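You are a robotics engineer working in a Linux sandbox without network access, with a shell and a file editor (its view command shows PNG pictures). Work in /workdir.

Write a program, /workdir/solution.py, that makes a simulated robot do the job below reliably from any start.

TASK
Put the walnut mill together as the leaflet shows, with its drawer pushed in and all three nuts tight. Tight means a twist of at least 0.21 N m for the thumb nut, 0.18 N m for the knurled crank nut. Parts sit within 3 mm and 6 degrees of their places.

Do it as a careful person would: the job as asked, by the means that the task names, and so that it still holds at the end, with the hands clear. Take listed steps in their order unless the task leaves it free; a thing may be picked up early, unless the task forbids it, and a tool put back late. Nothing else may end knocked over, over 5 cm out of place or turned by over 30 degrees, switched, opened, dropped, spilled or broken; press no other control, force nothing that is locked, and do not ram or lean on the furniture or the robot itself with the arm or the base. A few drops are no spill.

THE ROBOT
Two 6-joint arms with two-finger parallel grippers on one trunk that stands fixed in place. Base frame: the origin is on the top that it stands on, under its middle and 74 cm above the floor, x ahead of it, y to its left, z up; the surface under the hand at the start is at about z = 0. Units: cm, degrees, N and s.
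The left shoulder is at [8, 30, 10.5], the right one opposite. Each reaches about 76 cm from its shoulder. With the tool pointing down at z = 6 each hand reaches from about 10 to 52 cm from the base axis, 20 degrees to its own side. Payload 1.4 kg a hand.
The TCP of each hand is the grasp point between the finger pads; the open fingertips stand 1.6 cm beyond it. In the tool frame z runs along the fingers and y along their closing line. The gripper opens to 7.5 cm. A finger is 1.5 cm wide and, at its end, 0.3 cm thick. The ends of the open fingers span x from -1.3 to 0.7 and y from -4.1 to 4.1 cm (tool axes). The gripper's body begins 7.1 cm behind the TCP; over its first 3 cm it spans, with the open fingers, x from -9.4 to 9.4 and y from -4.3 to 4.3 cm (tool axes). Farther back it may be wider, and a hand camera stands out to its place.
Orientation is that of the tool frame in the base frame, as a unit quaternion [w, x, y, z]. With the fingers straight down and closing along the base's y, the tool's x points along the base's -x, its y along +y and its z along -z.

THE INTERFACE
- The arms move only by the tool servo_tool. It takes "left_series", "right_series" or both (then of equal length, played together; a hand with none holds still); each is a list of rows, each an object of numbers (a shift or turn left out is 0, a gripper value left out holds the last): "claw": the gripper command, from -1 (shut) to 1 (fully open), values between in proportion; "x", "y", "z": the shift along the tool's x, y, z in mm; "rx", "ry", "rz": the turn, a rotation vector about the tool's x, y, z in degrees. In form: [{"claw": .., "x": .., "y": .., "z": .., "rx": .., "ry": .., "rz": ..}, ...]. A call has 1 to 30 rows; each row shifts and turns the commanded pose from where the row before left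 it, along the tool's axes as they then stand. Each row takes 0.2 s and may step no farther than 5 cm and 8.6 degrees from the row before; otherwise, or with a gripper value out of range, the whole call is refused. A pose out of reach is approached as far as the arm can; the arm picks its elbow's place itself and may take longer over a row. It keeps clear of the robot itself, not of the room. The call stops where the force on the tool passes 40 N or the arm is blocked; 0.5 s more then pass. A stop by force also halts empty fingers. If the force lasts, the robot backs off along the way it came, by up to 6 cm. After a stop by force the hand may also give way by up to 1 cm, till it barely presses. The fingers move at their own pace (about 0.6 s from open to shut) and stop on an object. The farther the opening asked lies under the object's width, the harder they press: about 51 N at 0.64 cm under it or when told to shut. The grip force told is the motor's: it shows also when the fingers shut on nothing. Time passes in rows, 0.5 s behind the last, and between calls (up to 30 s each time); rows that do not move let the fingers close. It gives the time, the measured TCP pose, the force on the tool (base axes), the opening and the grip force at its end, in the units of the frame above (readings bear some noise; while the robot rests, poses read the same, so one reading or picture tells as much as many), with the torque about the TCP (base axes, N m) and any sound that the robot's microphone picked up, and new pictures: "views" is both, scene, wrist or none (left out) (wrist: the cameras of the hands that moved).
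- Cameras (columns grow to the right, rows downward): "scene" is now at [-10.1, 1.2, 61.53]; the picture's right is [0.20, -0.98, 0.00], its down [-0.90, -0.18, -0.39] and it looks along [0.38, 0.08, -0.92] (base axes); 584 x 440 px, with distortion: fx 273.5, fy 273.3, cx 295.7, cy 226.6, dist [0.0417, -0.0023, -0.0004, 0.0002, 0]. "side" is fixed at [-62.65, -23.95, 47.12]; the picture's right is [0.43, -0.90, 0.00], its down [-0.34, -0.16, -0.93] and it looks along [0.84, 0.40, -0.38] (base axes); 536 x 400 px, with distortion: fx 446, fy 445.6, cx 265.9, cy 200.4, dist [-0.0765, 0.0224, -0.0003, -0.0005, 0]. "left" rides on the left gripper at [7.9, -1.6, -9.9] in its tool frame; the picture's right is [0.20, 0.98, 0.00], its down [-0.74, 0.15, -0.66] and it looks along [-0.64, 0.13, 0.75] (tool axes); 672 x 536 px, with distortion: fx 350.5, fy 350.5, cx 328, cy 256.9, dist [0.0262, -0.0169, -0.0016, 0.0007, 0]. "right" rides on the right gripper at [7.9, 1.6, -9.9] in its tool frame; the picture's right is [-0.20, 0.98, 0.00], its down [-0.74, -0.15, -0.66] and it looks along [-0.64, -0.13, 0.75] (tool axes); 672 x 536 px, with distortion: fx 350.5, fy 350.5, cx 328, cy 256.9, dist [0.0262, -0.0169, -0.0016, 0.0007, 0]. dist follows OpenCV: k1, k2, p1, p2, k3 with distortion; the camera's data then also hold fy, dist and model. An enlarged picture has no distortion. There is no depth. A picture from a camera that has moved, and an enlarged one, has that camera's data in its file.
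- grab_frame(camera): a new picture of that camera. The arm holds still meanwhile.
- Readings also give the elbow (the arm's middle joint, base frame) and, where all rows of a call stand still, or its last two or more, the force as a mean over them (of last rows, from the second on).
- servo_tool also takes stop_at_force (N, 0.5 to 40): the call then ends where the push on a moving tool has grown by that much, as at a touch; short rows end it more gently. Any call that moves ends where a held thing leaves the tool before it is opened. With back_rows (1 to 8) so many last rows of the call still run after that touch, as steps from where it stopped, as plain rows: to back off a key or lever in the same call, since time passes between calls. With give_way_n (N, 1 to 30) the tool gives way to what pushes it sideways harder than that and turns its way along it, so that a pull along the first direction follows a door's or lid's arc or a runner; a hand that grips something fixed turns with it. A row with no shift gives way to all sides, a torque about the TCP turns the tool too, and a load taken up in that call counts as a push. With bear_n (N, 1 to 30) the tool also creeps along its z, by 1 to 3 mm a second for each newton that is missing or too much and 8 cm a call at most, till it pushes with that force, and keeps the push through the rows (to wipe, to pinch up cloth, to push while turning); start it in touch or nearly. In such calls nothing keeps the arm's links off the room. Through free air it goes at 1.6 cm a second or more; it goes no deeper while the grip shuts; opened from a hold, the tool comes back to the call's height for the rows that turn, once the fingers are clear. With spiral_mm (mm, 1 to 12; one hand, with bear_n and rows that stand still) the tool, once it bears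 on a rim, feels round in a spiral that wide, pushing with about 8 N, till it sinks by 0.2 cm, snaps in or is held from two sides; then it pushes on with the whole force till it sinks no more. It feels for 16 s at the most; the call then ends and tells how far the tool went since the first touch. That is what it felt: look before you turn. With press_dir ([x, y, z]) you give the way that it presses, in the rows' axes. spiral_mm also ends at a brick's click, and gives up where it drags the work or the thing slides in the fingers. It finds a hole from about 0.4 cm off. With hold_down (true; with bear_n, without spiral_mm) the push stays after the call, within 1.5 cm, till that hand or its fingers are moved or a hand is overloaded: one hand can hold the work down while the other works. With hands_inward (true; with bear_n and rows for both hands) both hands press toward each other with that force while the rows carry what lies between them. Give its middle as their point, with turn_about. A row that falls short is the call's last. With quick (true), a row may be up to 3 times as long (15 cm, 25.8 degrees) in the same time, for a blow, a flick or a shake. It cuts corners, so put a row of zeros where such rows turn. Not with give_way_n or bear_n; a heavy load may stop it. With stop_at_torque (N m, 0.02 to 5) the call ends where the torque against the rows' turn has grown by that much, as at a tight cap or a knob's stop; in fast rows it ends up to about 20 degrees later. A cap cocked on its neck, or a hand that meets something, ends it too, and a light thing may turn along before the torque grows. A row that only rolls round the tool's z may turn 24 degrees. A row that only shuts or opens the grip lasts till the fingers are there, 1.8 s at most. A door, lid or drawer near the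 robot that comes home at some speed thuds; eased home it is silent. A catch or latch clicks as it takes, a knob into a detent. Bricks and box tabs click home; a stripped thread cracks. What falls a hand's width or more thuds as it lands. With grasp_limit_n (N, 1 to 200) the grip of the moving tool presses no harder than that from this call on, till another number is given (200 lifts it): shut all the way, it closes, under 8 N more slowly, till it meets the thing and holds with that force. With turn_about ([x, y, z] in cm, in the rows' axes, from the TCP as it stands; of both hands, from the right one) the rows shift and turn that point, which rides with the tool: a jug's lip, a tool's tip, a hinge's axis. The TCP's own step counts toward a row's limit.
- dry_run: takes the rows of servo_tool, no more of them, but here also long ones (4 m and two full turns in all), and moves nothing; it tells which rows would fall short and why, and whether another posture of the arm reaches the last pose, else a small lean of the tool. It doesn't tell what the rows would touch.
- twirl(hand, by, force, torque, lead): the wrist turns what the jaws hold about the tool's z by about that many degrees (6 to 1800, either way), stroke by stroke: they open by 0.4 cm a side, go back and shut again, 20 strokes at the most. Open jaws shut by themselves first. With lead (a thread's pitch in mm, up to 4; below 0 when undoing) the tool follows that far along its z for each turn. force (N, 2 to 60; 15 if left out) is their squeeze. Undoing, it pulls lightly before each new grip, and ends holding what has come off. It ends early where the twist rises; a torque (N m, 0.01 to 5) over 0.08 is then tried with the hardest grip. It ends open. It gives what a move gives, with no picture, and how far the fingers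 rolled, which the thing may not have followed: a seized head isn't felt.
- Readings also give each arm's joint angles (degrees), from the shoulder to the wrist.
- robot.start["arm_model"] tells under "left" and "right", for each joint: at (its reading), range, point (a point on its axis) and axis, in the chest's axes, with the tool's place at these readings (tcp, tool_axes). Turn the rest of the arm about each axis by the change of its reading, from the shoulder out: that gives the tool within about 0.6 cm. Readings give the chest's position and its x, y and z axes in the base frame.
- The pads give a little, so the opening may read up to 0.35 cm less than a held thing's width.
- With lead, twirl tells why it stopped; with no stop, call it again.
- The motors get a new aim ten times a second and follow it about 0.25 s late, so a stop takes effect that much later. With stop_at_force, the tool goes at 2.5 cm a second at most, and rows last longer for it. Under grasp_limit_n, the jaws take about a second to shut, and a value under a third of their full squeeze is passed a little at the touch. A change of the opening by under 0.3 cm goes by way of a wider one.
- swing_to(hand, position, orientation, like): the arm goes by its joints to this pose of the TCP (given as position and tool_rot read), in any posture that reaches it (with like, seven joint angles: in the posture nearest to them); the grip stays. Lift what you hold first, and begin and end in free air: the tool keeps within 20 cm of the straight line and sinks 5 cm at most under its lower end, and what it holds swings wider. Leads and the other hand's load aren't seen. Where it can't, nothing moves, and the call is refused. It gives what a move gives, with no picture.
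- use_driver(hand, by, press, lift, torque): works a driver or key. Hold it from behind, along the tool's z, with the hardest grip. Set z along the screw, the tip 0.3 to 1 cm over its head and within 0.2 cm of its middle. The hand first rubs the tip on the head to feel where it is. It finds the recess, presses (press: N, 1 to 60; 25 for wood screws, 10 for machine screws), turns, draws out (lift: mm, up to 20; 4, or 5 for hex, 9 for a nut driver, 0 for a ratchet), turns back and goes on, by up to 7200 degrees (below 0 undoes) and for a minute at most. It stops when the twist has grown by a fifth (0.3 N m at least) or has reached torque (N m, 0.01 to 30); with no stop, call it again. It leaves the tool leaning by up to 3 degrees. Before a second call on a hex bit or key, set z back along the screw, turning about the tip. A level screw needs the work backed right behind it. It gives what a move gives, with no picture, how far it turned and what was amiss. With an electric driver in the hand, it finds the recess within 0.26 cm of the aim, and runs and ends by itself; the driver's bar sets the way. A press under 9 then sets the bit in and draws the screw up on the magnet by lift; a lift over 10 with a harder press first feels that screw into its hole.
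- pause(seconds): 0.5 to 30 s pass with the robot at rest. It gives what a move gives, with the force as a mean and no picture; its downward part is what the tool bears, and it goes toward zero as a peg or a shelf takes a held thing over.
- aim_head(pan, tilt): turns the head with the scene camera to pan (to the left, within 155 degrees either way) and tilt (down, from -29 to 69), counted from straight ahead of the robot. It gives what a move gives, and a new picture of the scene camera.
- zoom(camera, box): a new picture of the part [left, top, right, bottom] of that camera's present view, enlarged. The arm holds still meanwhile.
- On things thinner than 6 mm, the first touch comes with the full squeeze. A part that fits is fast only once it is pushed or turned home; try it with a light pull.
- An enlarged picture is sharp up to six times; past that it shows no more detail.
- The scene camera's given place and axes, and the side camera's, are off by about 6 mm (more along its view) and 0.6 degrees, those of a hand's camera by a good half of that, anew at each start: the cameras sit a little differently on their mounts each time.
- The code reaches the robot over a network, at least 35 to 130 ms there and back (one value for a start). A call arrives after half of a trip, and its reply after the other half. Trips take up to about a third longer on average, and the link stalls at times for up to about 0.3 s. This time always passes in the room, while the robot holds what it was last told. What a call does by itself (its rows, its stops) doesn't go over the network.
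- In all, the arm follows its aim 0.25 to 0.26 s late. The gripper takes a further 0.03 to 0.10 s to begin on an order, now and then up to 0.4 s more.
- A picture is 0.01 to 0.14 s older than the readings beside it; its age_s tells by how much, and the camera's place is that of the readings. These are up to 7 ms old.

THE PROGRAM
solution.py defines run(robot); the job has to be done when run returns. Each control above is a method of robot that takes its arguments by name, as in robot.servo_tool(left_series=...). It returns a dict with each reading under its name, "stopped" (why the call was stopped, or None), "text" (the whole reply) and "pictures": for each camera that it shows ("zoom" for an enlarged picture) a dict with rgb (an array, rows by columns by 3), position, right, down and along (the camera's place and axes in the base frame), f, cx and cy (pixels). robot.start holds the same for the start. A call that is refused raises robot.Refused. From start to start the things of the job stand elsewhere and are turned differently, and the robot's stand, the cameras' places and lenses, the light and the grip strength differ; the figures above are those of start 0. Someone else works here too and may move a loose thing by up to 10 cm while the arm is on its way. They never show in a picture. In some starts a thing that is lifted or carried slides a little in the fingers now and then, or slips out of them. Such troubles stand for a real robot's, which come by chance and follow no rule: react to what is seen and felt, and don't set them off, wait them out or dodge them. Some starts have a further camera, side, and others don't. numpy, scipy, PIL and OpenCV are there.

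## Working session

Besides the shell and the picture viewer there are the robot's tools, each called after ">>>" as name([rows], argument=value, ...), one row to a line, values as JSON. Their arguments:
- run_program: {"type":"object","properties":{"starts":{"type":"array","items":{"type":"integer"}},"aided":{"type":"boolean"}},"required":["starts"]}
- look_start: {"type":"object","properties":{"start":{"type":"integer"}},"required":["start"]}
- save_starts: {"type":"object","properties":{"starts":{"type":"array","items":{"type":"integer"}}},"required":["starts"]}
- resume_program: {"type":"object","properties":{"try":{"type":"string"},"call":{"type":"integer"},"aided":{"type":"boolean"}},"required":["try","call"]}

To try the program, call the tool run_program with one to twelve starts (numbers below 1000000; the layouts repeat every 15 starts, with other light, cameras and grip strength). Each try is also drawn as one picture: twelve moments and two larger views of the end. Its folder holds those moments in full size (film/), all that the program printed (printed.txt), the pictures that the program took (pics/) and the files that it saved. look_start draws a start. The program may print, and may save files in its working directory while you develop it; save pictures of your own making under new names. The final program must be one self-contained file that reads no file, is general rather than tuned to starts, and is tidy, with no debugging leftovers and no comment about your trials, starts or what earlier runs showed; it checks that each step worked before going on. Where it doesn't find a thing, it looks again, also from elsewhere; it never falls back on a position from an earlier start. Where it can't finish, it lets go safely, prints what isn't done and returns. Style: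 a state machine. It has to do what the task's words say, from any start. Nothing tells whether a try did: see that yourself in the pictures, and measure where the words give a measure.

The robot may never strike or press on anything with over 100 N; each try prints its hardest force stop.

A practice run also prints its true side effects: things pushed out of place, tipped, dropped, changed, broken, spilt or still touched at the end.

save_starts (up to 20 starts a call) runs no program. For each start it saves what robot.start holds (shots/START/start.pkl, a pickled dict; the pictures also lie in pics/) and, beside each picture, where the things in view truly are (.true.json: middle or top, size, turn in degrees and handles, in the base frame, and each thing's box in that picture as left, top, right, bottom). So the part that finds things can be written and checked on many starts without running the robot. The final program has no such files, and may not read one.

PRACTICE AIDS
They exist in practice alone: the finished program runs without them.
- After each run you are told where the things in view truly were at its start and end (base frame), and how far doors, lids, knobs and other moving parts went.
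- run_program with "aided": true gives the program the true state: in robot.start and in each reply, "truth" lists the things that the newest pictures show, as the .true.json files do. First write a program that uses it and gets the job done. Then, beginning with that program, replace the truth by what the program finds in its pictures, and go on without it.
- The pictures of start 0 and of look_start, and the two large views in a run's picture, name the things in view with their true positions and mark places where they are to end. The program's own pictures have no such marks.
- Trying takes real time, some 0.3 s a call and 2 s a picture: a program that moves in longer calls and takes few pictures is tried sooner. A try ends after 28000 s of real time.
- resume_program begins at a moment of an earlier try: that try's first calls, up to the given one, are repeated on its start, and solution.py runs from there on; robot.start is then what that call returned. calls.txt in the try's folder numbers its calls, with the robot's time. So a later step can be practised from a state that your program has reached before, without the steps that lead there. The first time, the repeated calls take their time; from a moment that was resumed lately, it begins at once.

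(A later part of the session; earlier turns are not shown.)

```bash
cd /workdir && ls && wc -l src/*.py hooks.py dev.py && cat build.sh && cat src/s10_geom.py src/s20_shapes.py
```

```text
__pycache__
bak
build.sh
dev.py
ed.py
exp
f.sh
hooks.py
keep
mont.py
ortho.py
pics
plot.py
runs
shots
solution.py
src
start0
tr.sh
truth.py
   243 src/s10_geom.py
   202 src/s20_shapes.py
    47 src/s25_parts.py
   151 src/s28_frames.py
   241 src/s30_fit.py
   197 src/s40_arm.py
    81 src/s45_kinds.py
    62 src/s47_steps.py
   369 src/s50_plan.py
   248 src/s70_skills.py
   282 src/s80_job.py
   124 hooks.py
   101 dev.py
  2348 total
#!/bin/bash
# usage: build.sh "dict(cfg)" [experiment file]   |  build.sh final
cd /workdir
if [ "$1" = final ]; then cat src/s*.py > solution.py; else { cat src/s*.py hooks.py $2; echo "CFG=$1"; } > solution.py; fi
python3 -m py_compile solution.py && wc -l solution.py
import math
import time
from functools import cached_property

import cv2
import numpy as np
from scipy import fft, ndimage
from scipy.sparse.csgraph import dijkstra
from scipy.spatial import ConvexHull
from scipy.spatial.distance import cdist
from scipy.spatial.transform import Rotation

# ----------------------------------------------------------------------------
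# Geometry. Lengths are in cm, angles in degrees, poses are 4 x 4 matrices.
# ----------------------------------------------------------------------------

UP = np.array([0.0, 0.0, 1.0])
SIDES = ("left", "right")


def vec(*values):
    return np.array(values, float)


def norm(v):
    return float(np.linalg.norm(v))


def unit(v):
    return np.asarray(v, float) / max(norm(v), 1e-12)


def wrap(angle, period=360.0):
    return (angle + period / 2) % period - period / 2


def turn(rotvec):
    """The rotation matrix of a rotation vector."""
    return cv2.Rodrigues(np.radians(np.asarray(rotvec, float)))[0]


def rotvec_of(rot):
    return Rotation.from_matrix(rot[:3, :3]).as_rotvec(degrees=True)


def pose(rot=None, at=(0, 0, 0)):
    out = np.eye(4)
    if rot is not None:
        out[:3, :3] = rot[:3, :3]
    out[:3, 3] = at
    return out


def shift(x=0.0, y=0.0, z=0.0):
    return pose(None, (x, y, z))


def moved(poses, by):
    """One or many poses, shifted along the base's axes."""
    out = np.array(poses)
    out[..., :3, 3] += by
    return out


def hinge(axis, angle):
    """Poses turned about a coordinate axis by one or many angles."""
    out = np.zeros(np.shape(angle) + (4, 4)) + np.eye(4)
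    i, j = (axis + 1) % 3, (axis + 2) % 3
    out[..., i, i] = out[..., j, j] = np.cos(np.radians(angle))
    out[..., j, i] = np.sin(np.radians(angle))
    out[..., i, j] = -out[..., j, i]
    return out


def rot_x(angle):
    return hinge(0, angle)


def rot_y(angle):
    return hinge(1, angle)


def rot_z(angle):
    return hinge(2, angle)


def flat_pose(x, y, yaw=0.0, z=0.0):
    return shift(x, y, z) @ rot_z(yaw)


def twisted(twist):
    """The pose of six numbers: a shift and a rotation vector."""
    return pose(turn(twist[3:]), twist[:3])


def twist_of(t):
    return vec(*t[:3, 3], *rotvec_of(t))


def twist_map(t):
    """Takes a small twist of a frame to the twist of the pose t that hangs on it."""
    out = np.kron(np.eye(2), t[:3, :3].T)
    out[:3, 3:] = np.radians(t[:3, :3].T @ np.cross(np.eye(3), t[:3, 3]).T)
    return out


def inverse(t):
    return np.linalg.inv(t)


def apply(t, points):
    """Points moved by one pose, or by each of many."""
    turned = np.asarray(points, float) @ np.swapaxes(t[..., :3, :3], -1, -2)
    return turned + (t[:3, 3] if t.ndim == 2 else t[..., None, :3, 3])


def yaw_of(t):
    return math.degrees(math.atan2(t[1, 0] - t[0, 1], t[0, 0] + t[1, 1]))


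def bearing(v):
    return math.degrees(math.atan2(v[1], v[0]))


def heading(angle):
    return vec(math.cos(math.radians(angle)), math.sin(math.radians(angle)), 0)


def angle_between(a, b):
    return math.degrees(math.atan2(norm(np.cross(a, b)), float(np.dot(a, b))))


def tilt_of(t):
    return angle_between(t[:3, 2], UP)


def gap(a, b):
    """How far two poses lie apart: distance and angle."""
    return norm(a[:3, 3] - b[:3, 3]), norm(rotvec_of(a[:3, :3].T @ b[:3, :3]))


def blend(a, b, share):
    rot = a[:3, :3] @ turn(share * rotvec_of(a[:3, :3].T @ b[:3, :3]))
    return pose(rot, a[:3, 3] + share * (b[:3, 3] - a[:3, 3]))


def aligning(a, b):
    """The least rotation that takes the direction a to b."""
    return turn(unit(np.cross(a, b)) * angle_between(a, b))


def turned_about(rot, point):
    return pose(rot, point - rot[:3, :3] @ point)


DOWN = pose(np.diag([-1.0, 1.0, -1.0]))


def tool_pose(at, azimuth, lean=0.0):
    """The tool at a point, its fingers leaning from straight down toward an azimuth."""
    return pose(rot_z(azimuth) @ rot_y(-lean) @ DOWN, at)


# ----------------------------------------------------------------------------
# Kinematics. Joints: swivel, shoulder, elbow, pitch, yaw, roll, counted alike for both arms.
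# ----------------------------------------------------------------------------

ROOT = {"left": vec(6, 30, 10.5), "right": vec(6, -30, 10.5)}
SHOULDER_OUT, UPPER_ARM, FOREARM, FOREARM_RISE = 2.0, 26.4, 24.5, 6.0
WRIST, HAND, HAND_OFFSET = 7.4, 16.63, 4.4
JOINT_LOW = {"left": vec(-173, -88, 16, -88, -88, -118), "right": vec(-148, -88, 16, -88, -88, -118)}
JOINT_HIGH = {"left": vec(148, 118, 175, 88, 88, 118), "right": vec(173, 118, 175, 88, 88, 118)}


def joints_from_reading(side, reading):
    mirror = 1.0 if side == "right" else -1.0
    a = reading
    return vec(mirror * a[0], a[1], a[3], a[4], mirror * (a[5] - 90), mirror * a[6])


def links(side, q):
    """For one or many postures, the frames of swivel, upper arm, forearm, wrist, hand root, hand and tool."""
    q = np.moveaxis(np.asarray(q, float), -1, 0)
    swivel = shift(*ROOT[side]) @ rot_z(q[0])
    upper = swivel @ moved(rot_y(q[1]), (SHOULDER_OUT, 0, 0))
    fore = upper @ moved(rot_y(q[2] - 90), (0, 0, UPPER_ARM))
    wrist = fore @ moved(rot_y(q[3] - 90), (FOREARM, 0, FOREARM_RISE))
    root = wrist @ moved(rot_x(-q[4]), (0, 0, -WRIST))
    hand = root @ rot_z(-q[5])
    tool = hand @ pose(DOWN, (-HAND_OFFSET, 0, -HAND))
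    return swivel, upper, fore, wrist, root, hand, tool


def forward(side, q):
    return links(side, q)[-1]


def solve(side, tools):
    """The joint angles for one or many tool poses; where the arm is too short, the elbow is past its end."""
    tools = np.asarray(tools, float)
    x, z = tools[..., :3, 0], tools[..., :3, 2]
    w = tools[..., :3, 3] - HAND_OFFSET * x - HAND * z - ROOT[side]
    swivel = np.arctan2(w[..., 1], w[..., 0])
    c, s = np.cos(swivel), np.sin(swivel)
    z_out, z_side = z[..., 0] * c + z[..., 1] * s, z[..., 1] * c - z[..., 0] * s
    x_out, x_side = x[..., 0] * c + x[..., 1] * s, x[..., 1] * c - x[..., 0] * s
    lean = np.arctan2(z_out, -z[..., 2])
    yaw = -np.arcsin(np.clip(z_side, -1, 1))
    x_ahead = x_out * np.cos(lean) + x[..., 2] * np.sin(lean)
    x_up = x[..., 2] * np.cos(lean) - x_out * np.sin(lean)
    roll = np.arctan2(x_side * np.cos(yaw) - x_up * np.sin(yaw), -x_ahead)
    out = np.hypot(w[..., 0], w[..., 1]) - WRIST * np.sin(lean) - SHOULDER_OUT
    up = w[..., 2] + WRIST * np.cos(lean)
    fore = math.hypot(FOREARM, FOREARM_RISE)
    bend = np.arccos(np.clip((out ** 2 + up ** 2 - UPPER_ARM ** 2 - fore ** 2) / (2 * UPPER_ARM * fore), -1, 1))
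    shoulder = np.arctan2(out, up) - np.arctan2(fore * np.sin(bend), UPPER_ARM + fore * np.cos(bend))
    elbow = bend + math.atan2(FOREARM_RISE, FOREARM)
    pitch = math.pi - lean - shoulder - elbow
    return np.degrees(np.stack([swivel, shoulder, elbow, pitch, yaw, roll], -1))


def joint_room(side, q):
    """How many degrees the joints keep from their ends (negative: out of reach)."""
    return np.minimum(q - JOINT_LOW[side], JOINT_HIGH[side] - q).min(-1)


def read_tool(reply, side):
    w, x, y, z = reply[side + "_tool_rot"]
    return pose(Rotation.from_quat([x, y, z, w]).as_matrix(), reply[side + "_position"])


def row_between(a, b):
    """The servo row that takes the commanded pose a to b."""
    step = inverse(a) @ b
    return dict(zip(("x", "y", "z", "rx", "ry", "rz"), map(float, (*step[:3, 3] * 10, *rotvec_of(step)))))


def jacobian(side, q):
    """The tool's shift (cm) and turn (degrees), in base axes, for a degree of each joint."""
    *frames, tool = links(side, q)
    axes = np.array([sign * f[:3, k] for f, k, sign in zip(frames, (2, 1, 1, 1, 0, 2), (1, 1, 1, 1, -1, -1))])
    arms = tool[:3, 3] - np.array([f[:3, 3] for f in frames])
    return np.vstack([np.radians(np.cross(axes, arms)).T, axes.T])


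# ----------------------------------------------------------------------------
# Solid models: they give the edges to look for, what hides what, and clearances.
# ----------------------------------------------------------------------------

EDGE_STEP = 0.12


class Solid:
    """A primitive at a pose within its shape, less the primitives cut out of it."""

    def __init__(self, low, high, at, cuts, colour):
        self.low, self.high = np.asarray(low, float), np.asarray(high, float)
        self.at = np.eye(4) if at is None else at
        self.back = inverse(self.at)
        self.cuts, self.colour = cuts, colour

    def contains(self, points):
        inside = self.fills(apply(self.back, points))
        for cut in self.cuts:
            inside[inside] = ~cut.contains(points[inside])
        return inside

    def blocks(self, points, eye):
        """Which of the points this solid hides from the eye."""
        local = apply(self.back, points)
        ray = apply(self.back, eye) - local + 1e-9
        a, b = (self.low - local) / ray, (self.high - local) / ray
        enter = np.maximum(np.minimum(a, b).max(1), 0)
        leave = np.minimum(np.maximum(a, b).min(1), 1)
        hit = leave > enter
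        if hit.any():
            share = enter[hit, None] + (leave - enter)[hit, None] * np.linspace(0.01, 0.99, 24)
            hit[hit] = self.contains(points[hit, None] + share[..., None] * (eye - points[hit, None])).any(1)
        return hit

    def placed(self, points, tangents):
        points, tangents = np.vstack([np.zeros((0, 3))] + points), np.vstack([np.zeros((0, 3))] + tangents)
        return apply(self.at, points), tangents @ self.at[:3, :3].T

    def lines(self, pairs):
        points, tangents = [], []
        for a, b in pairs:
            n = max(1, round(norm(b - a) / EDGE_STEP))
            points.append(a + (b - a) * ((np.arange(n) + 0.5) / n)[:, None])
            tangents.append(np.tile(unit(b - a), (n, 1)))
        return self.placed(points, tangents)

    def outline(self, eye):
        return self.lines([])


class Prism(Solid):
    """The convex solid between two polygons whose corners correspond."""

    def __init__(self, first, second, at=None, cuts=(), colour=None):
        self.first, self.second = np.array(first, float), np.array(second, float)
        self.corners = np.vstack([self.first, self.second])
        self.planes = np.unique(ConvexHull(self.corners).equations.round(6), axis=0)
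        super().__init__(self.corners.min(0), self.corners.max(0), at, cuts, colour)

    def fills(self, local):
        return (local @ self.planes[:, :3].T < -self.planes[:, 3]).all(-1)

    def creases(self):
        a, b = self.first, self.second
        return self.lines([*zip(a, b), *zip(a, np.roll(a, 1, 0)), *zip(b, np.roll(b, 1, 0))])


def box(x, y, z, **more):
    """A box; each extent is a pair of bounds or a half width."""
    (x0, x1), (y0, y1), (z0, z1) = [e if isinstance(e, tuple) else (-e, e) for e in (x, y, z)]
    plan = [(x0, y0), (x1, y0), (x1, y1), (x0, y1)]
    return Prism([(*p, z0) for p in plan], [(*p, z1) for p in plan], **more)


class Lathe(Solid):
    """A solid of revolution about z, from (radius, height) pairs in rising order."""

    def __init__(self, *profile, at=None, cuts=(), colour=None):
        self.radii, self.heights = np.array(profile, float).T
        self.heights = self.heights + 1e-6 * np.arange(len(profile))
        r = self.radii.max()
        ring = np.array([heading(a) for a in range(0, 360, 20)])
        self.corners = np.vstack([ring * r + UP * z for r, z in profile])
        super().__init__((-r, -r, self.heights[0]), (r, r, self.heights[-1]), at, cuts, colour)

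    def fills(self, local):
        return np.hypot(local[..., 0], local[..., 1]) < np.interp(local[..., 2], self.heights, self.radii, 0, 0)

    def creases(self):
        points, tangents = [], []
        for r, z in zip(self.radii, self.heights):
            a = np.linspace(0, 2 * math.pi, max(12, round(2 * math.pi * r / EDGE_STEP)), endpoint=False)
            points.append(np.stack([r * np.cos(a), r * np.sin(a), z + 0 * a], 1))
            tangents.append(np.stack([-np.sin(a), np.cos(a), 0 * a], 1))
        return self.placed(points, tangents)

    def outline(self, eye):
        eye = apply(self.back, eye)
        pairs = []
        for r0, r1, z0, z1 in zip(self.radii, self.radii[1:], self.heights, self.heights[1:]):
            cosine = (r0 + (r1 - r0) * (eye[2] - z0) / (z1 - z0)) / max(norm(eye[:2]), 1e-6)
            if abs(cosine) < 1 and z1 - z0 > 0.15:
                for sign in (-1, 1):
                    way = heading(bearing(eye) + sign * math.degrees(math.acos(cosine)))
                    pairs.append((way * r0 + UP * z0, way * r1 + UP * z1))
        return self.lines(pairs)


class Shape:
    """A union of solids. Edges within the vague solids are not looked for."""

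    def __init__(self, *solids, vague=()):
        self.solids, self.vague = solids, vague
        self.corners = np.vstack([apply(s.at, s.corners) for s in solids])
        self.low, self.high = self.corners.min(0), self.corners.max(0)
        self.middle = (self.low + self.high) / 2
        self.radius = float(np.linalg.norm(self.corners - self.middle, axis=1).max())
        self.cell = min(0.3, self.radius / 20)

    def contains(self, points):
        return np.any([s.contains(points) for s in self.solids], 0)

    def on_surface(self, pieces, creased):
        """Of candidate edge points, those on the surface, with tangents and outward directions."""
        points, tangents = (np.vstack(column) for column in zip(*pieces))
        u = np.cross(tangents, (0.53, 0.31, 0.79))
        u /= np.linalg.norm(u, axis=1, keepdims=True)
        a = np.linspace(0, 2 * math.pi, 36 if creased else 8, endpoint=False)[:, None]
        around = u[:, None] * np.cos(a) + np.cross(tangents, u)[:, None] * np.sin(a)
        inside = self.contains(points[:, None] + 0.015 * around)
        share = inside.mean(1)
        keep = (share > 0.05) & (share < 0.95) & (abs(share - 0.5) > 0.09 if creased else True)
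        for solid in self.vague:
            keep &= ~solid.contains(points)
        out = -(around * inside[..., None]).sum(1)[keep]
        return points[keep], tangents[keep], out / (np.linalg.norm(out, axis=1, keepdims=True) + 1e-9)

    @cached_property
    def creases(self):
        return self.on_surface([p.creases() for s in self.solids for p in (s, *s.cuts)], True)

    def edges(self, eye):
        outline = self.on_surface([s.outline(eye) for s in self.solids], False)
        return [np.vstack(pair) for pair in zip(self.creases, outline)]

    def blocks(self, points, eye):
        ray = points - eye
        share = np.clip(ray @ (self.middle - eye) / (ray ** 2).sum(1), 0, 1)
        open_ = np.flatnonzero(np.linalg.norm(eye + share[:, None] * ray - self.middle, axis=1) < self.radius)
        hidden = np.zeros(len(points), bool)
        for solid in self.solids:
            if len(open_):
                hit = solid.blocks(points[open_], eye)
                hidden[open_[hit]] = True
                open_ = open_[~hit]
        return hidden

    @cached_property
    def field(self):
        """The first grid point, the signed distances on the grid, and points on the skin."""
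        half = np.ceil(((self.high - self.low) / 2 + 1.5) / self.cell)
        axes = [m + self.cell * np.arange(-n, n + 1) for m, n in zip(self.middle, half)]
        grid = np.stack(np.meshgrid(*axes, indexing="ij"), -1)
        inside = self.contains(grid)
        depth = ndimage.distance_transform_edt(inside)
        signed = np.where(inside, 0.5 - depth, ndimage.distance_transform_edt(~inside) - 0.5) * self.cell
        skin = grid[depth == 1]
        skin = skin[np.argsort(-np.linalg.norm(skin - self.middle, axis=1))]
        first = np.unique(np.floor(skin / (self.radius / 3.2)), axis=0, return_index=True)[1]
        return grid[0, 0, 0].copy(), signed.astype(np.float32), skin[first]

    @property
    def skin(self):
        return self.field[2]

    def distance(self, points):
        origin, signed, _ = self.field
        index = (points - origin) / self.cell
        held = np.clip(index, 0, np.array(signed.shape) - 1)
        near = ndimage.map_coordinates(signed, held.T, order=1)
        return near + 0.8 * self.cell * np.linalg.norm(index - held, axis=1)


class Balls:
    """A rough shape of spheres."""

    def __init__(self, centres, radii):
        self.centres, self.radii = centres, radii

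    def blocks(self, points, eye):
        offsets = self.centres - eye
        apart = np.linalg.norm(offsets, axis=1) > self.radii + 2
        length = np.linalg.norm(points - eye, axis=1, keepdims=True)
        along = (points - eye) / length @ offsets[apart].T
        aside = (offsets[apart] ** 2).sum(1) - along ** 2
        return ((aside < self.radii[apart] ** 2) & (along > 0) & (along < length)).any(1)

    def distance(self, points):
        return (cdist(points, self.centres) - self.radii).min(1)
```

```bash
cd /workdir && cat src/s25_parts.py src/s28_frames.py src/s30_fit.py
```

```text
# ----------------------------------------------------------------------------
# The mill's parts. Each has its origin on its axis, at its lower end; the front is toward -y.
# ----------------------------------------------------------------------------

POSTS = (5.38, -5.38)


def rod(radius, low, high, **more):
    return Lathe((radius, low), (radius, high), **more)


def nut_shape(radius, bore, colour):
    return Shape(Lathe((0.92, 0), (0.92, 0.5), (radius, 0.5), (radius, 1.4), cuts=[rod(bore, 0, 1.4)], colour=colour))


BASE = Shape(
    box(7.47, (-11.48, 6.36), (0, 1.52), colour="red wood"),
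    box(6.21, 6.03, (1.52, 9.3), cuts=[box(4.6, (-7, 5), (1.5, 6.0)), rod(2.1, 5, 9.4)], colour="red wood"),
    box(6.86, 6.43, (9.3, 9.8), cuts=[rod(2.0, 9.3, 9.8)], colour="green"),
    rod(3.5, 9.8, 10.6, cuts=[rod(2.69, 9.8, 10.6), box(0.47, 4, (9.8, 10.601))], colour="green"),
    rod(0.88, 6.2, 7.8, cuts=[rod(0.45, 6.6, 7.8)], colour="brass"),
    *[Lathe((0.4, 9.8), (0.4, 18.7), (0.3, 18.85), at=shift(x), colour="steel") for x in POSTS])
DRAWER = Shape(
    box(4.4, (-3.8, 6.65), (0, 3.95), cuts=[box(4.05, (-3.45, 6.3), (0.3, 3.95))], colour="pale wood"),
    box(5.2, (-4.6, -3.8), (0, 4.5), colour="red wood"),
    Lathe((0.9, -6.65), (0.9, -5.75), (0.4, -5.75), (0.4, -4.6), at=shift(z=2.4) @ rot_x(-90), colour="brass"))
RING = Shape(
    rod(2.6, 0, 2, cuts=[rod(1.85, 0, 2)], colour="iron"),
    *[box(0.39, reach, (0, 0.8), colour="iron") for reach in ((2.5, 3.3), (-3.3, -2.5))])
SPINDLE = Shape(
    Lathe((0.4, 0), (0.4, 3.1), (1.65, 3.1), (0.85, 5.5), (0.6, 5.5), (0.6, 12.6), colour="steel"),
    box(0.4, 0.4, (12.6, 13.3), colour="steel"),
    rod(0.3, 13.3, 14.9, colour="steel"))
HOPPER = Shape(Lathe((3.3, 0), (3.3, 1.2), (3.1, 1.2), (4.3, 4.2), (4.3, 5.4), colour="cream",
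                     cuts=[Lathe((2.68, 0), (2.68, 1.2), (4.0, 4.2), (4.0, 5.4))]))
BRIDGE = Shape(box(6.8, 1.5, (0, 1), cuts=[rod(0.96, 0, 1), *[rod(0.48, 0, 1, at=shift(x)) for x in POSTS]],
                   colour="green"))
BUSHING = Shape(Lathe((0.87, 0), (0.87, 1), (1.3, 1), (1.3, 2.1), cuts=[rod(0.65, 0, 2.1)], colour="brass"))
CRANK = Shape(
    rod(1.3, 0, 0.8, cuts=[box(0.43, 0.43, (0, 0.8))], colour="green"),
    box((0.9, 9.3), 0.82, (0, 0.7), colour="green"),
    Lathe((0.6, 0.7), (1.26, 2.15), (1.26, 3.75), (0.8, 4.4), at=shift(8.25), colour="pale wood"))
THUMB_NUT = nut_shape(1.48, 0.48, "black")
CRANK_NUT = nut_shape(1.27, 0.385, "steel")
BLOCK = Shape(box(3.5, 3.5, (0, 3), cuts=[rod(0.48, 0, 3)], colour="pale wood"))


# ----------------------------------------------------------------------------
# Where things are: a tree of frames, estimated together by one Kalman filter.
# ----------------------------------------------------------------------------


class Belief:
    """The joint covariance of all frames that are in doubt."""

    def __init__(self):
        self.slots = {}
        self.covariance = np.zeros((0, 0))

    def widen(self, frame, covariance):
        if frame not in self.slots:
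            self.slots[frame] = slice(len(self.covariance), len(self.covariance) + len(covariance))
            self.covariance = np.pad(self.covariance, (0, len(covariance)))
        self.covariance[self.slots[frame], self.slots[frame]] += covariance

    def fade(self, frame, keep):
        if frame in self.slots:
            self.covariance[:, self.slots[frame]] *= keep
            self.covariance.T[:, self.slots[frame]] *= keep

    def freedom(self, frames):
        """How the frames' twists, and all estimates with them, follow from independent unit errors."""
        choice = np.zeros((6 * len(frames), len(self.covariance)))
        for k, frame in enumerate(frames):
            choice[6 * k:6 * k + 6, self.slots[frame]] = frame.basis
        values, axes = np.linalg.eigh(choice @ self.covariance @ choice.T)
        axes, sizes = axes[:, values > 1e-8], np.sqrt(values[values > 1e-8])
        return axes * sizes, self.covariance @ choice.T @ axes / sizes

    def update(self, gain, state, covariance):
        for frame, slot in self.slots.items():
            frame.nudge(gain[slot] @ state)
        self.covariance += gain @ (covariance - np.eye(len(state))) @ gain.T
        self.covariance = (self.covariance + self.covariance.T) / 2


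class Frame:
    """A pose that hangs on a parent frame. The one without a parent is the robot's base."""

    basis = np.eye(6)

    def __init__(self, parent=None, local=None):
        self.parent, self.local = parent, np.eye(4) if local is None else local
        self.belief = Belief() if parent is None else parent.belief

    @property
    def world(self):
        return self.local if self.parent is None else self.parent.world @ self.local

    @property
    def place(self):
        return self.world[:3, 3].copy()

    def within(self, other):
        return inverse(other.world) @ self.world

    def hangs_on(self, other):
        return self is other or (self.parent is not None and self.parent.hangs_on(other))

    def nudge(self, change):
        self.local = self.local @ twisted(change)

    def put(self, parent, world=None):
        """Hangs it on a parent, where it is or at a new pose, free of doubt."""
        self.local = inverse(parent.world) @ (self.world if world is None else world)
        self.parent = parent
        self.belief.fade(self, 0.0)
        return self

    def loosen(self, along, about, axes=None):
        """Adds doubt: so much along and about its own axes, or those of a given pose."""
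        spread = np.diag(np.r_[np.broadcast_to(along, 3), np.broadcast_to(about, 3)])
        if axes is not None:
            spread = twist_map(inverse(axes) @ self.world) @ spread
        self.belief.widen(self, spread @ spread.T)
        return self

    def loosen_flat(self, along, about):
        """Adds the doubt of a thing that may have slid on the table."""
        return self.loosen((along, along, 0), (0, 0, about), shift(*self.place))


class Body(Frame):
    def __init__(self, shape, parent, local=None):
        super().__init__(parent, local)
        self.shape = shape

    @property
    def middle(self):
        return apply(self.world, self.shape.middle)

    @property
    def corners(self):
        return apply(self.world, self.shape.corners)

    def distance(self, points):
        return self.shape.distance(apply(inverse(self.world), points))


class Hand(Frame):
    """The true tool pose: the motors' reading, corrected by what the pictures have taught about the arm.

    The errors are a passing twist, the misplacement of the stand and of each link, and each joint's offset and sag.
    """

    PASSING = np.repeat((0.06, 0.15), 3)
    LASTING = np.concatenate([np.repeat((0.7, 0.8) + 6 * (0.3, 0.3), 3), np.repeat((1.4, 1.0), 6)])

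    def __init__(self, side, base, reading):
        super().__init__(base, reading)
        self.side, self.reading = side, reading
        self.errors = np.zeros(6 + len(self.LASTING))
        self.belief.widen(self, np.diag(np.r_[self.PASSING, self.LASTING] ** 2))
        self.read(reading)

    def slopes(self, reading):
        q = solve(self.side, reading)
        *frames, tool = links(self.side, q)
        by_joint = jacobian(self.side, q)
        own = np.kron(np.eye(2), tool[:3, :3].T) @ by_joint
        by_link = [twist_map(inverse(frame) @ tool) for frame in (shift(*ROOT[self.side]), *frames)]
        return np.hstack([np.eye(6), *by_link, own, own * by_joint[2] / 0.35])

    def read(self, reading):
        distance, angle = gap(self.reading, reading)
        keep = np.ones(len(self.errors))
        keep[:6] = 0.95 * math.exp(-distance / 25 - angle / 60)
        self.errors *= keep
        self.belief.fade(self, keep)
        self.belief.widen(self, np.diag((1 - keep ** 2) * np.r_[self.PASSING, self.LASTING] ** 2))
        self.reading, self.basis = reading, self.slopes(reading)
        self.nudge(0.0)

    def nudge(self, change):
        self.errors += change
        self.local = self.reading @ twisted(self.basis @ self.errors)

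    def shake(self, along, about):
        """Adds passing doubt."""
        self.belief.widen(self, np.diag(np.r_[np.repeat((along, about), 3), 0 * self.LASTING] ** 2))

    def reading_for(self, true):
        reading = true @ inverse(twisted(self.basis @ self.errors))
        for _ in range(2):
            reading = true @ inverse(twisted(self.slopes(reading) @ self.errors))
        return reading


# ----------------------------------------------------------------------------
# Fitting the models' edges to pictures.
# ----------------------------------------------------------------------------

BINS = 12
RANDOM = np.random.default_rng(0)


class Picture:
    """A picture without distortion, taken from a camera frame (x right, y down, z along)."""

    def __init__(self, rgb, focal, centre, camera):
        self.rgb, self.focal, self.centre, self.camera = rgb, focal, np.asarray(centre, float), camera
        self.size = np.array(rgb.shape[1::-1])
        self.masked = np.zeros(rgb.shape[:2], np.uint8)

    @cached_property
    def tones(self):
        level = max(float(np.percentile(self.rgb[::4, ::4, 1], 90)), 40.0)
        return cv2.GaussianBlur(np.sqrt(self.rgb.astype(np.float32) / level + 0.04), (0, 0), 0.8)

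    @cached_property
    def edge_gaps(self):
        """At half size, for each direction of an edge's normal, the distance to the nearest such edge."""
        edges, angle = find_edges(cv2.pyrDown(self.tones))
        gaps = [cv2.distanceTransform((~(edges & (abs(wrap(angle - 180 * k / BINS, 180)) < 17))).astype(np.uint8),
                                      cv2.DIST_L2, 3) for k in range(BINS)]
        return np.minimum(2 * np.array(gaps), 500)

    def project(self, points):
        seen = apply(inverse(self.camera.world), points)
        depth = np.maximum(seen[..., 2:], 0.01)
        return seen[..., :2] / depth * self.focal + self.centre, depth[..., 0]

    def shows(self, pixels, border=3):
        inside = ((pixels > border) & (pixels < self.size - 1 - border)).all(-1)
        at = pixels[inside].round().astype(int)
        inside[inside] = self.masked[at[:, 1], at[:, 0]] == 0
        return inside


def find_edges(tones):
    """Thin edges above the picture's own grain, and the direction of the gradient."""
    dx, dy = cv2.Sobel(tones, cv2.CV_32F, 1, 0) / 8, cv2.Sobel(tones, cv2.CV_32F, 0, 1) / 8
    xx, yy, xy = (dx * dx).mean(2), (dy * dy).mean(2), (dx * dy).mean(2)
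    angle = 0.5 * np.arctan2(2 * xy, xx - yy)
    strength = np.sqrt(np.hypot(xx - yy, 2 * xy))
    floor = 10000 * float(np.clip(2.2 * np.percentile(strength[::2, ::2], 40), 0.004, 0.009))
    edges = cv2.Canny((10000 * strength * np.cos(angle)).astype(np.int16),
                      (10000 * strength * np.sin(angle)).astype(np.int16), floor, 2 * floor, L2gradient=True)
    return edges > 0, np.degrees(angle)


class Sight:
    """The edge points of one body that one picture should show."""

    def __init__(self, picture, body, occluders, most=420):
        self.picture, self.body = picture, body
        world, eye = body.world, picture.camera.place
        points, tangents, out = body.shape.edges(apply(inverse(world), eye))
        pixels, depth = picture.project(apply(world, points))
        length = np.linalg.norm(picture.project(apply(world, points + EDGE_STEP * tangents))[0] - pixels, axis=1)
        length = np.minimum(length, 40) * (picture.shows(pixels) & (depth > 2))
        spacing = max(3.0, length.sum() / (2 * most))
        keep = np.flatnonzero(np.diff(np.floor(np.cumsum(length) / spacing), prepend=0))
        for other in [body] + [o for o in occluders if o is not body]:
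            back = inverse(other.world)
            keep = keep[~other.shape.blocks(apply(back @ world, points[keep] + 0.04 * out[keep]), apply(back, eye))]
        self.points, self.tangents = points[keep], tangents[keep]
        self.likely = np.zeros(len(keep))

    @property
    def matched(self):
        return self.likely > 0.3

    def linearise(self, loose):
        """Pixels, their derivatives by the fit's state, and pixels per cm."""
        points = apply(self.body.world, self.points)
        camera = self.picture.camera
        pixels, depth = self.picture.project(points)
        slope = (pixels - self.picture.centre) / self.picture.focal
        axes = camera.world[:3, :3].T
        scale = self.picture.focal / depth
        by_point = (axes[None, :2] - slope[..., None] * axes[2]) * scale[:, None, None]
        by_twist = np.concatenate([by_point, np.radians(np.cross(points[:, None], by_point))], 2)
        twists = sum((self.body.hangs_on(frame) - camera.hangs_on(frame)) * twist_map(inverse(frame.world)) @ spread
                     for frame, spread in loose.items())
        return pixels, by_twist @ twists, scale

    def normals(self):
        world = self.body.world
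        along = (self.picture.project(apply(world, self.points + 0.01 * self.tangents))[0]
                 - self.picture.project(apply(world, self.points))[0])
        along /= np.linalg.norm(along, axis=1, keepdims=True) + 1e-12
        return np.stack([-along[:, 1], along[:, 0]], 1)

    def probe(self, pixels, reach):
        """Notes the picture's edges across each model edge: their offsets and how marked they are."""
        self.origin, self.normal = pixels, self.normals()
        along = np.stack([self.normal[:, 1], -self.normal[:, 0]], 1)
        steps = np.arange(-reach - 2, reach + 3)
        line = pixels[:, None] + steps[:, None] * self.normal[:, None]
        profile = np.mean([cv2.remap(self.picture.tones, (line + k * along[:, None]).astype(np.float32), None,
                                     cv2.INTER_LINEAR, borderMode=cv2.BORDER_REPLICATE)
                           for k in (-3, -1.5, 0, 1.5, 3)], 0)
        slope = np.sqrt(((profile[:, 2:] - profile[:, :-2]) ** 2).mean(2)) / 2
        before, here, after = slope[:, :-2], slope[:, 1:-1], slope[:, 2:]
        grain = float(np.clip(4 * np.percentile(slope, 35), 0.006, 0.02))
        marked = ((here > before) & (here >= after)) * here ** 3 / (here ** 3 + grain ** 3)
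        marked *= (here / (here.max(1, keepdims=True) + 1e-9)) ** 0.4
        offset = steps[2:-2] + np.clip(0.5 * (after - before) / np.maximum(2 * here - before - after, 1e-9), -1, 1)
        best = np.argsort(-marked, axis=1)[:, :4]
        self.offset, self.marked = np.take_along_axis(offset, best, 1), np.take_along_axis(marked, best, 1)

    def match(self, pixels, width):
        """For each point, how far off the likeliest edge lies. Notes how likely it is."""
        miss = self.offset - ((pixels - self.origin) * self.normal).sum(1)[:, None]
        likely = self.marked * np.exp(-0.5 * (miss / width[:, None]) ** 2)
        pick = np.arange(len(miss)), likely.argmax(1)
        self.likely = likely[pick]
        return miss[pick]


class Fit:
    """Moves the frames, within their doubt, until the bodies' edges lie on the pictures' edges."""

    def __init__(self, pairs, occluders=()):
        self.pairs, self.occluders = pairs, occluders
        self.belief = pairs[0][1].belief
        frames = [f for f in self.belief.slots if any(b.hangs_on(f) != p.camera.hangs_on(f) for p, b in pairs)]
        self.prior = self.belief.covariance.copy()
        spread, self.gain = self.belief.freedom(frames)
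        self.loose = dict(zip(frames, spread.reshape(len(frames), 6, -1)))
        self.first = {frame: frame.local.copy() for frame in frames}
        self.state = np.zeros(spread.shape[1])
        self.firmness = np.eye(len(self.state))
        self.look()

    def look(self):
        sights = [Sight(picture, body, self.occluders) for picture, body in self.pairs]
        self.sights = [s for s in sights if len(s.points) > 3]

    def set_state(self, state):
        self.state = state
        for frame, spread in self.loose.items():
            frame.local = self.first[frame] @ twisted(spread @ state)

    def undo(self):
        for frame in self.loose:
            frame.local = self.first[frame]
        return self

    def accept(self):
        self.undo()
        self.belief.covariance = self.prior
        self.belief.update(self.gain, self.state, np.linalg.inv(self.firmness))
        return self

    def search(self, count=1500):
        """Anneals a cloud of guesses on the edge distances, then refines the best of them."""
        terms = []
        for sight in self.sights:
            pixels, slopes, _ = sight.linearise(self.loose)
            normal = sight.normals()
            bins = np.round(np.arctan2(normal[:, 1], normal[:, 0]) * BINS / math.pi).astype(int) % BINS
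            some = slice(None, None, 1 + sum(len(s.points) for s in self.sights) // 260)
            terms.append((sight.picture.edge_gaps, pixels[some], slopes[some], bins[some]))
        if not terms:
            return self
        slopes = np.concatenate([t[2] for t in terms]).reshape(-1, len(self.state))
        stiffness, axes = np.linalg.eigh(2 * slopes.T @ slopes / len(slopes))
        axes, stiffness = axes[:, stiffness > 1], stiffness[stiffness > 1]
        width = max(math.sqrt(stiffness.sum()) / 3.5, 3.0)
        here = self.state @ axes
        cloud = RANDOM.normal(size=(2 * count, len(stiffness))) * 1.2 - here
        cloud[0] = 0
        while len(stiffness):
            score = -0.004 * ((cloud + here) ** 2).sum(1)
            for gaps, pixels, slope, bins in terms:
                shifts = cloud @ (slope @ axes).reshape(-1, len(stiffness)).T
                at = (pixels + shifts.reshape(len(cloud), -1, 2)) / 2 + 0.5
                column = np.clip(at[..., 0].astype(int), 0, gaps.shape[2] - 1)
                row = np.clip(at[..., 1].astype(int), 0, gaps.shape[1] - 1)
                score += (1 / (1 + (gaps[bins, row, column] / width) ** 2)).sum(1) * 2 / len(slopes)
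            cloud = np.tile(cloud[np.argsort(-score)[:count // 15]], (15, 1))
            if width < 2.5:
                break
            width *= 0.7
            scatter = RANDOM.normal(size=cloud.shape) / np.sqrt(stiffness / (0.8 * width) ** 2 + 3)
            cloud[count // 15:] += scatter[count // 15:]
        self.set_state(self.state + axes @ cloud[0])
        self.look()
        return self.refine()

    def refine(self, widths=(6.0, 3.0, 1.5)):
        for width in widths:
            for step in range(4):
                self.firmness, pull = np.eye(len(self.state)), -self.state
                for sight in self.sights:
                    pixels, slopes, scale = sight.linearise(self.loose)
                    if step == 0:
                        sight.probe(pixels, int(2.5 * width) + 3)
                    miss = sight.match(pixels, np.hypot(width * 0.85 ** step, 0.012 * scale))
                    weight = sight.likely / (sight.likely + 0.2) / (2 * np.hypot(0.6, 0.02 * scale)) ** 2
                    rows = np.einsum("nc,nck->nk", sight.normal, slopes)
                    self.firmness += rows.T @ (rows * weight[:, None])
                    pull = pull + rows.T @ (weight * miss)
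                self.set_state(self.state + np.linalg.solve(self.firmness, pull))
        return self

    def support(self, body=None, picture=None):
        """The share of the expected edge points that were found, on a body and what hangs on it."""
        matched = [s.matched for s in self.sights
                   if (body is None or s.body.hangs_on(body)) and picture in (None, s.picture)]
        return sum(m.sum() for m in matched) / (sum(len(m) for m in matched) + 5)


def agreement(sights):
    return sum(s.likely.sum() for s in sights) / (sum(len(s.likely) for s in sights) + 5)


def find_turn(pictures, part, occluders):
    """Turns an almost round part about its axis until its marks lie on the pictures' edges."""
    shape, period = part.kind.marks
    marks, first, scores = Body(shape, part), part.local, []
    angles = wrap(np.arange(0, period, 3.0), period)
    for angle in angles:
        part.local = first @ rot_z(angle)
        sights = [sight for sight in (Sight(picture, marks, occluders, 60) for picture in pictures) if len(sight.points) > 3]
        for sight in sights:
            pixels, depth = sight.picture.project(apply(marks.world, sight.points))
            sight.probe(pixels, 6)
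            sight.match(pixels, np.hypot(1.0, 0.025 * sight.picture.focal / depth))
        scores.append(agreement(sights))
    part.local = first
    if max(scores) > scores[0] + 0.04:
        part.local = first @ rot_z(angles[np.argmax(scores)])
        part.loosen(0.03, (0.5, 0.5, 3.0))
    return part.local is not first
```

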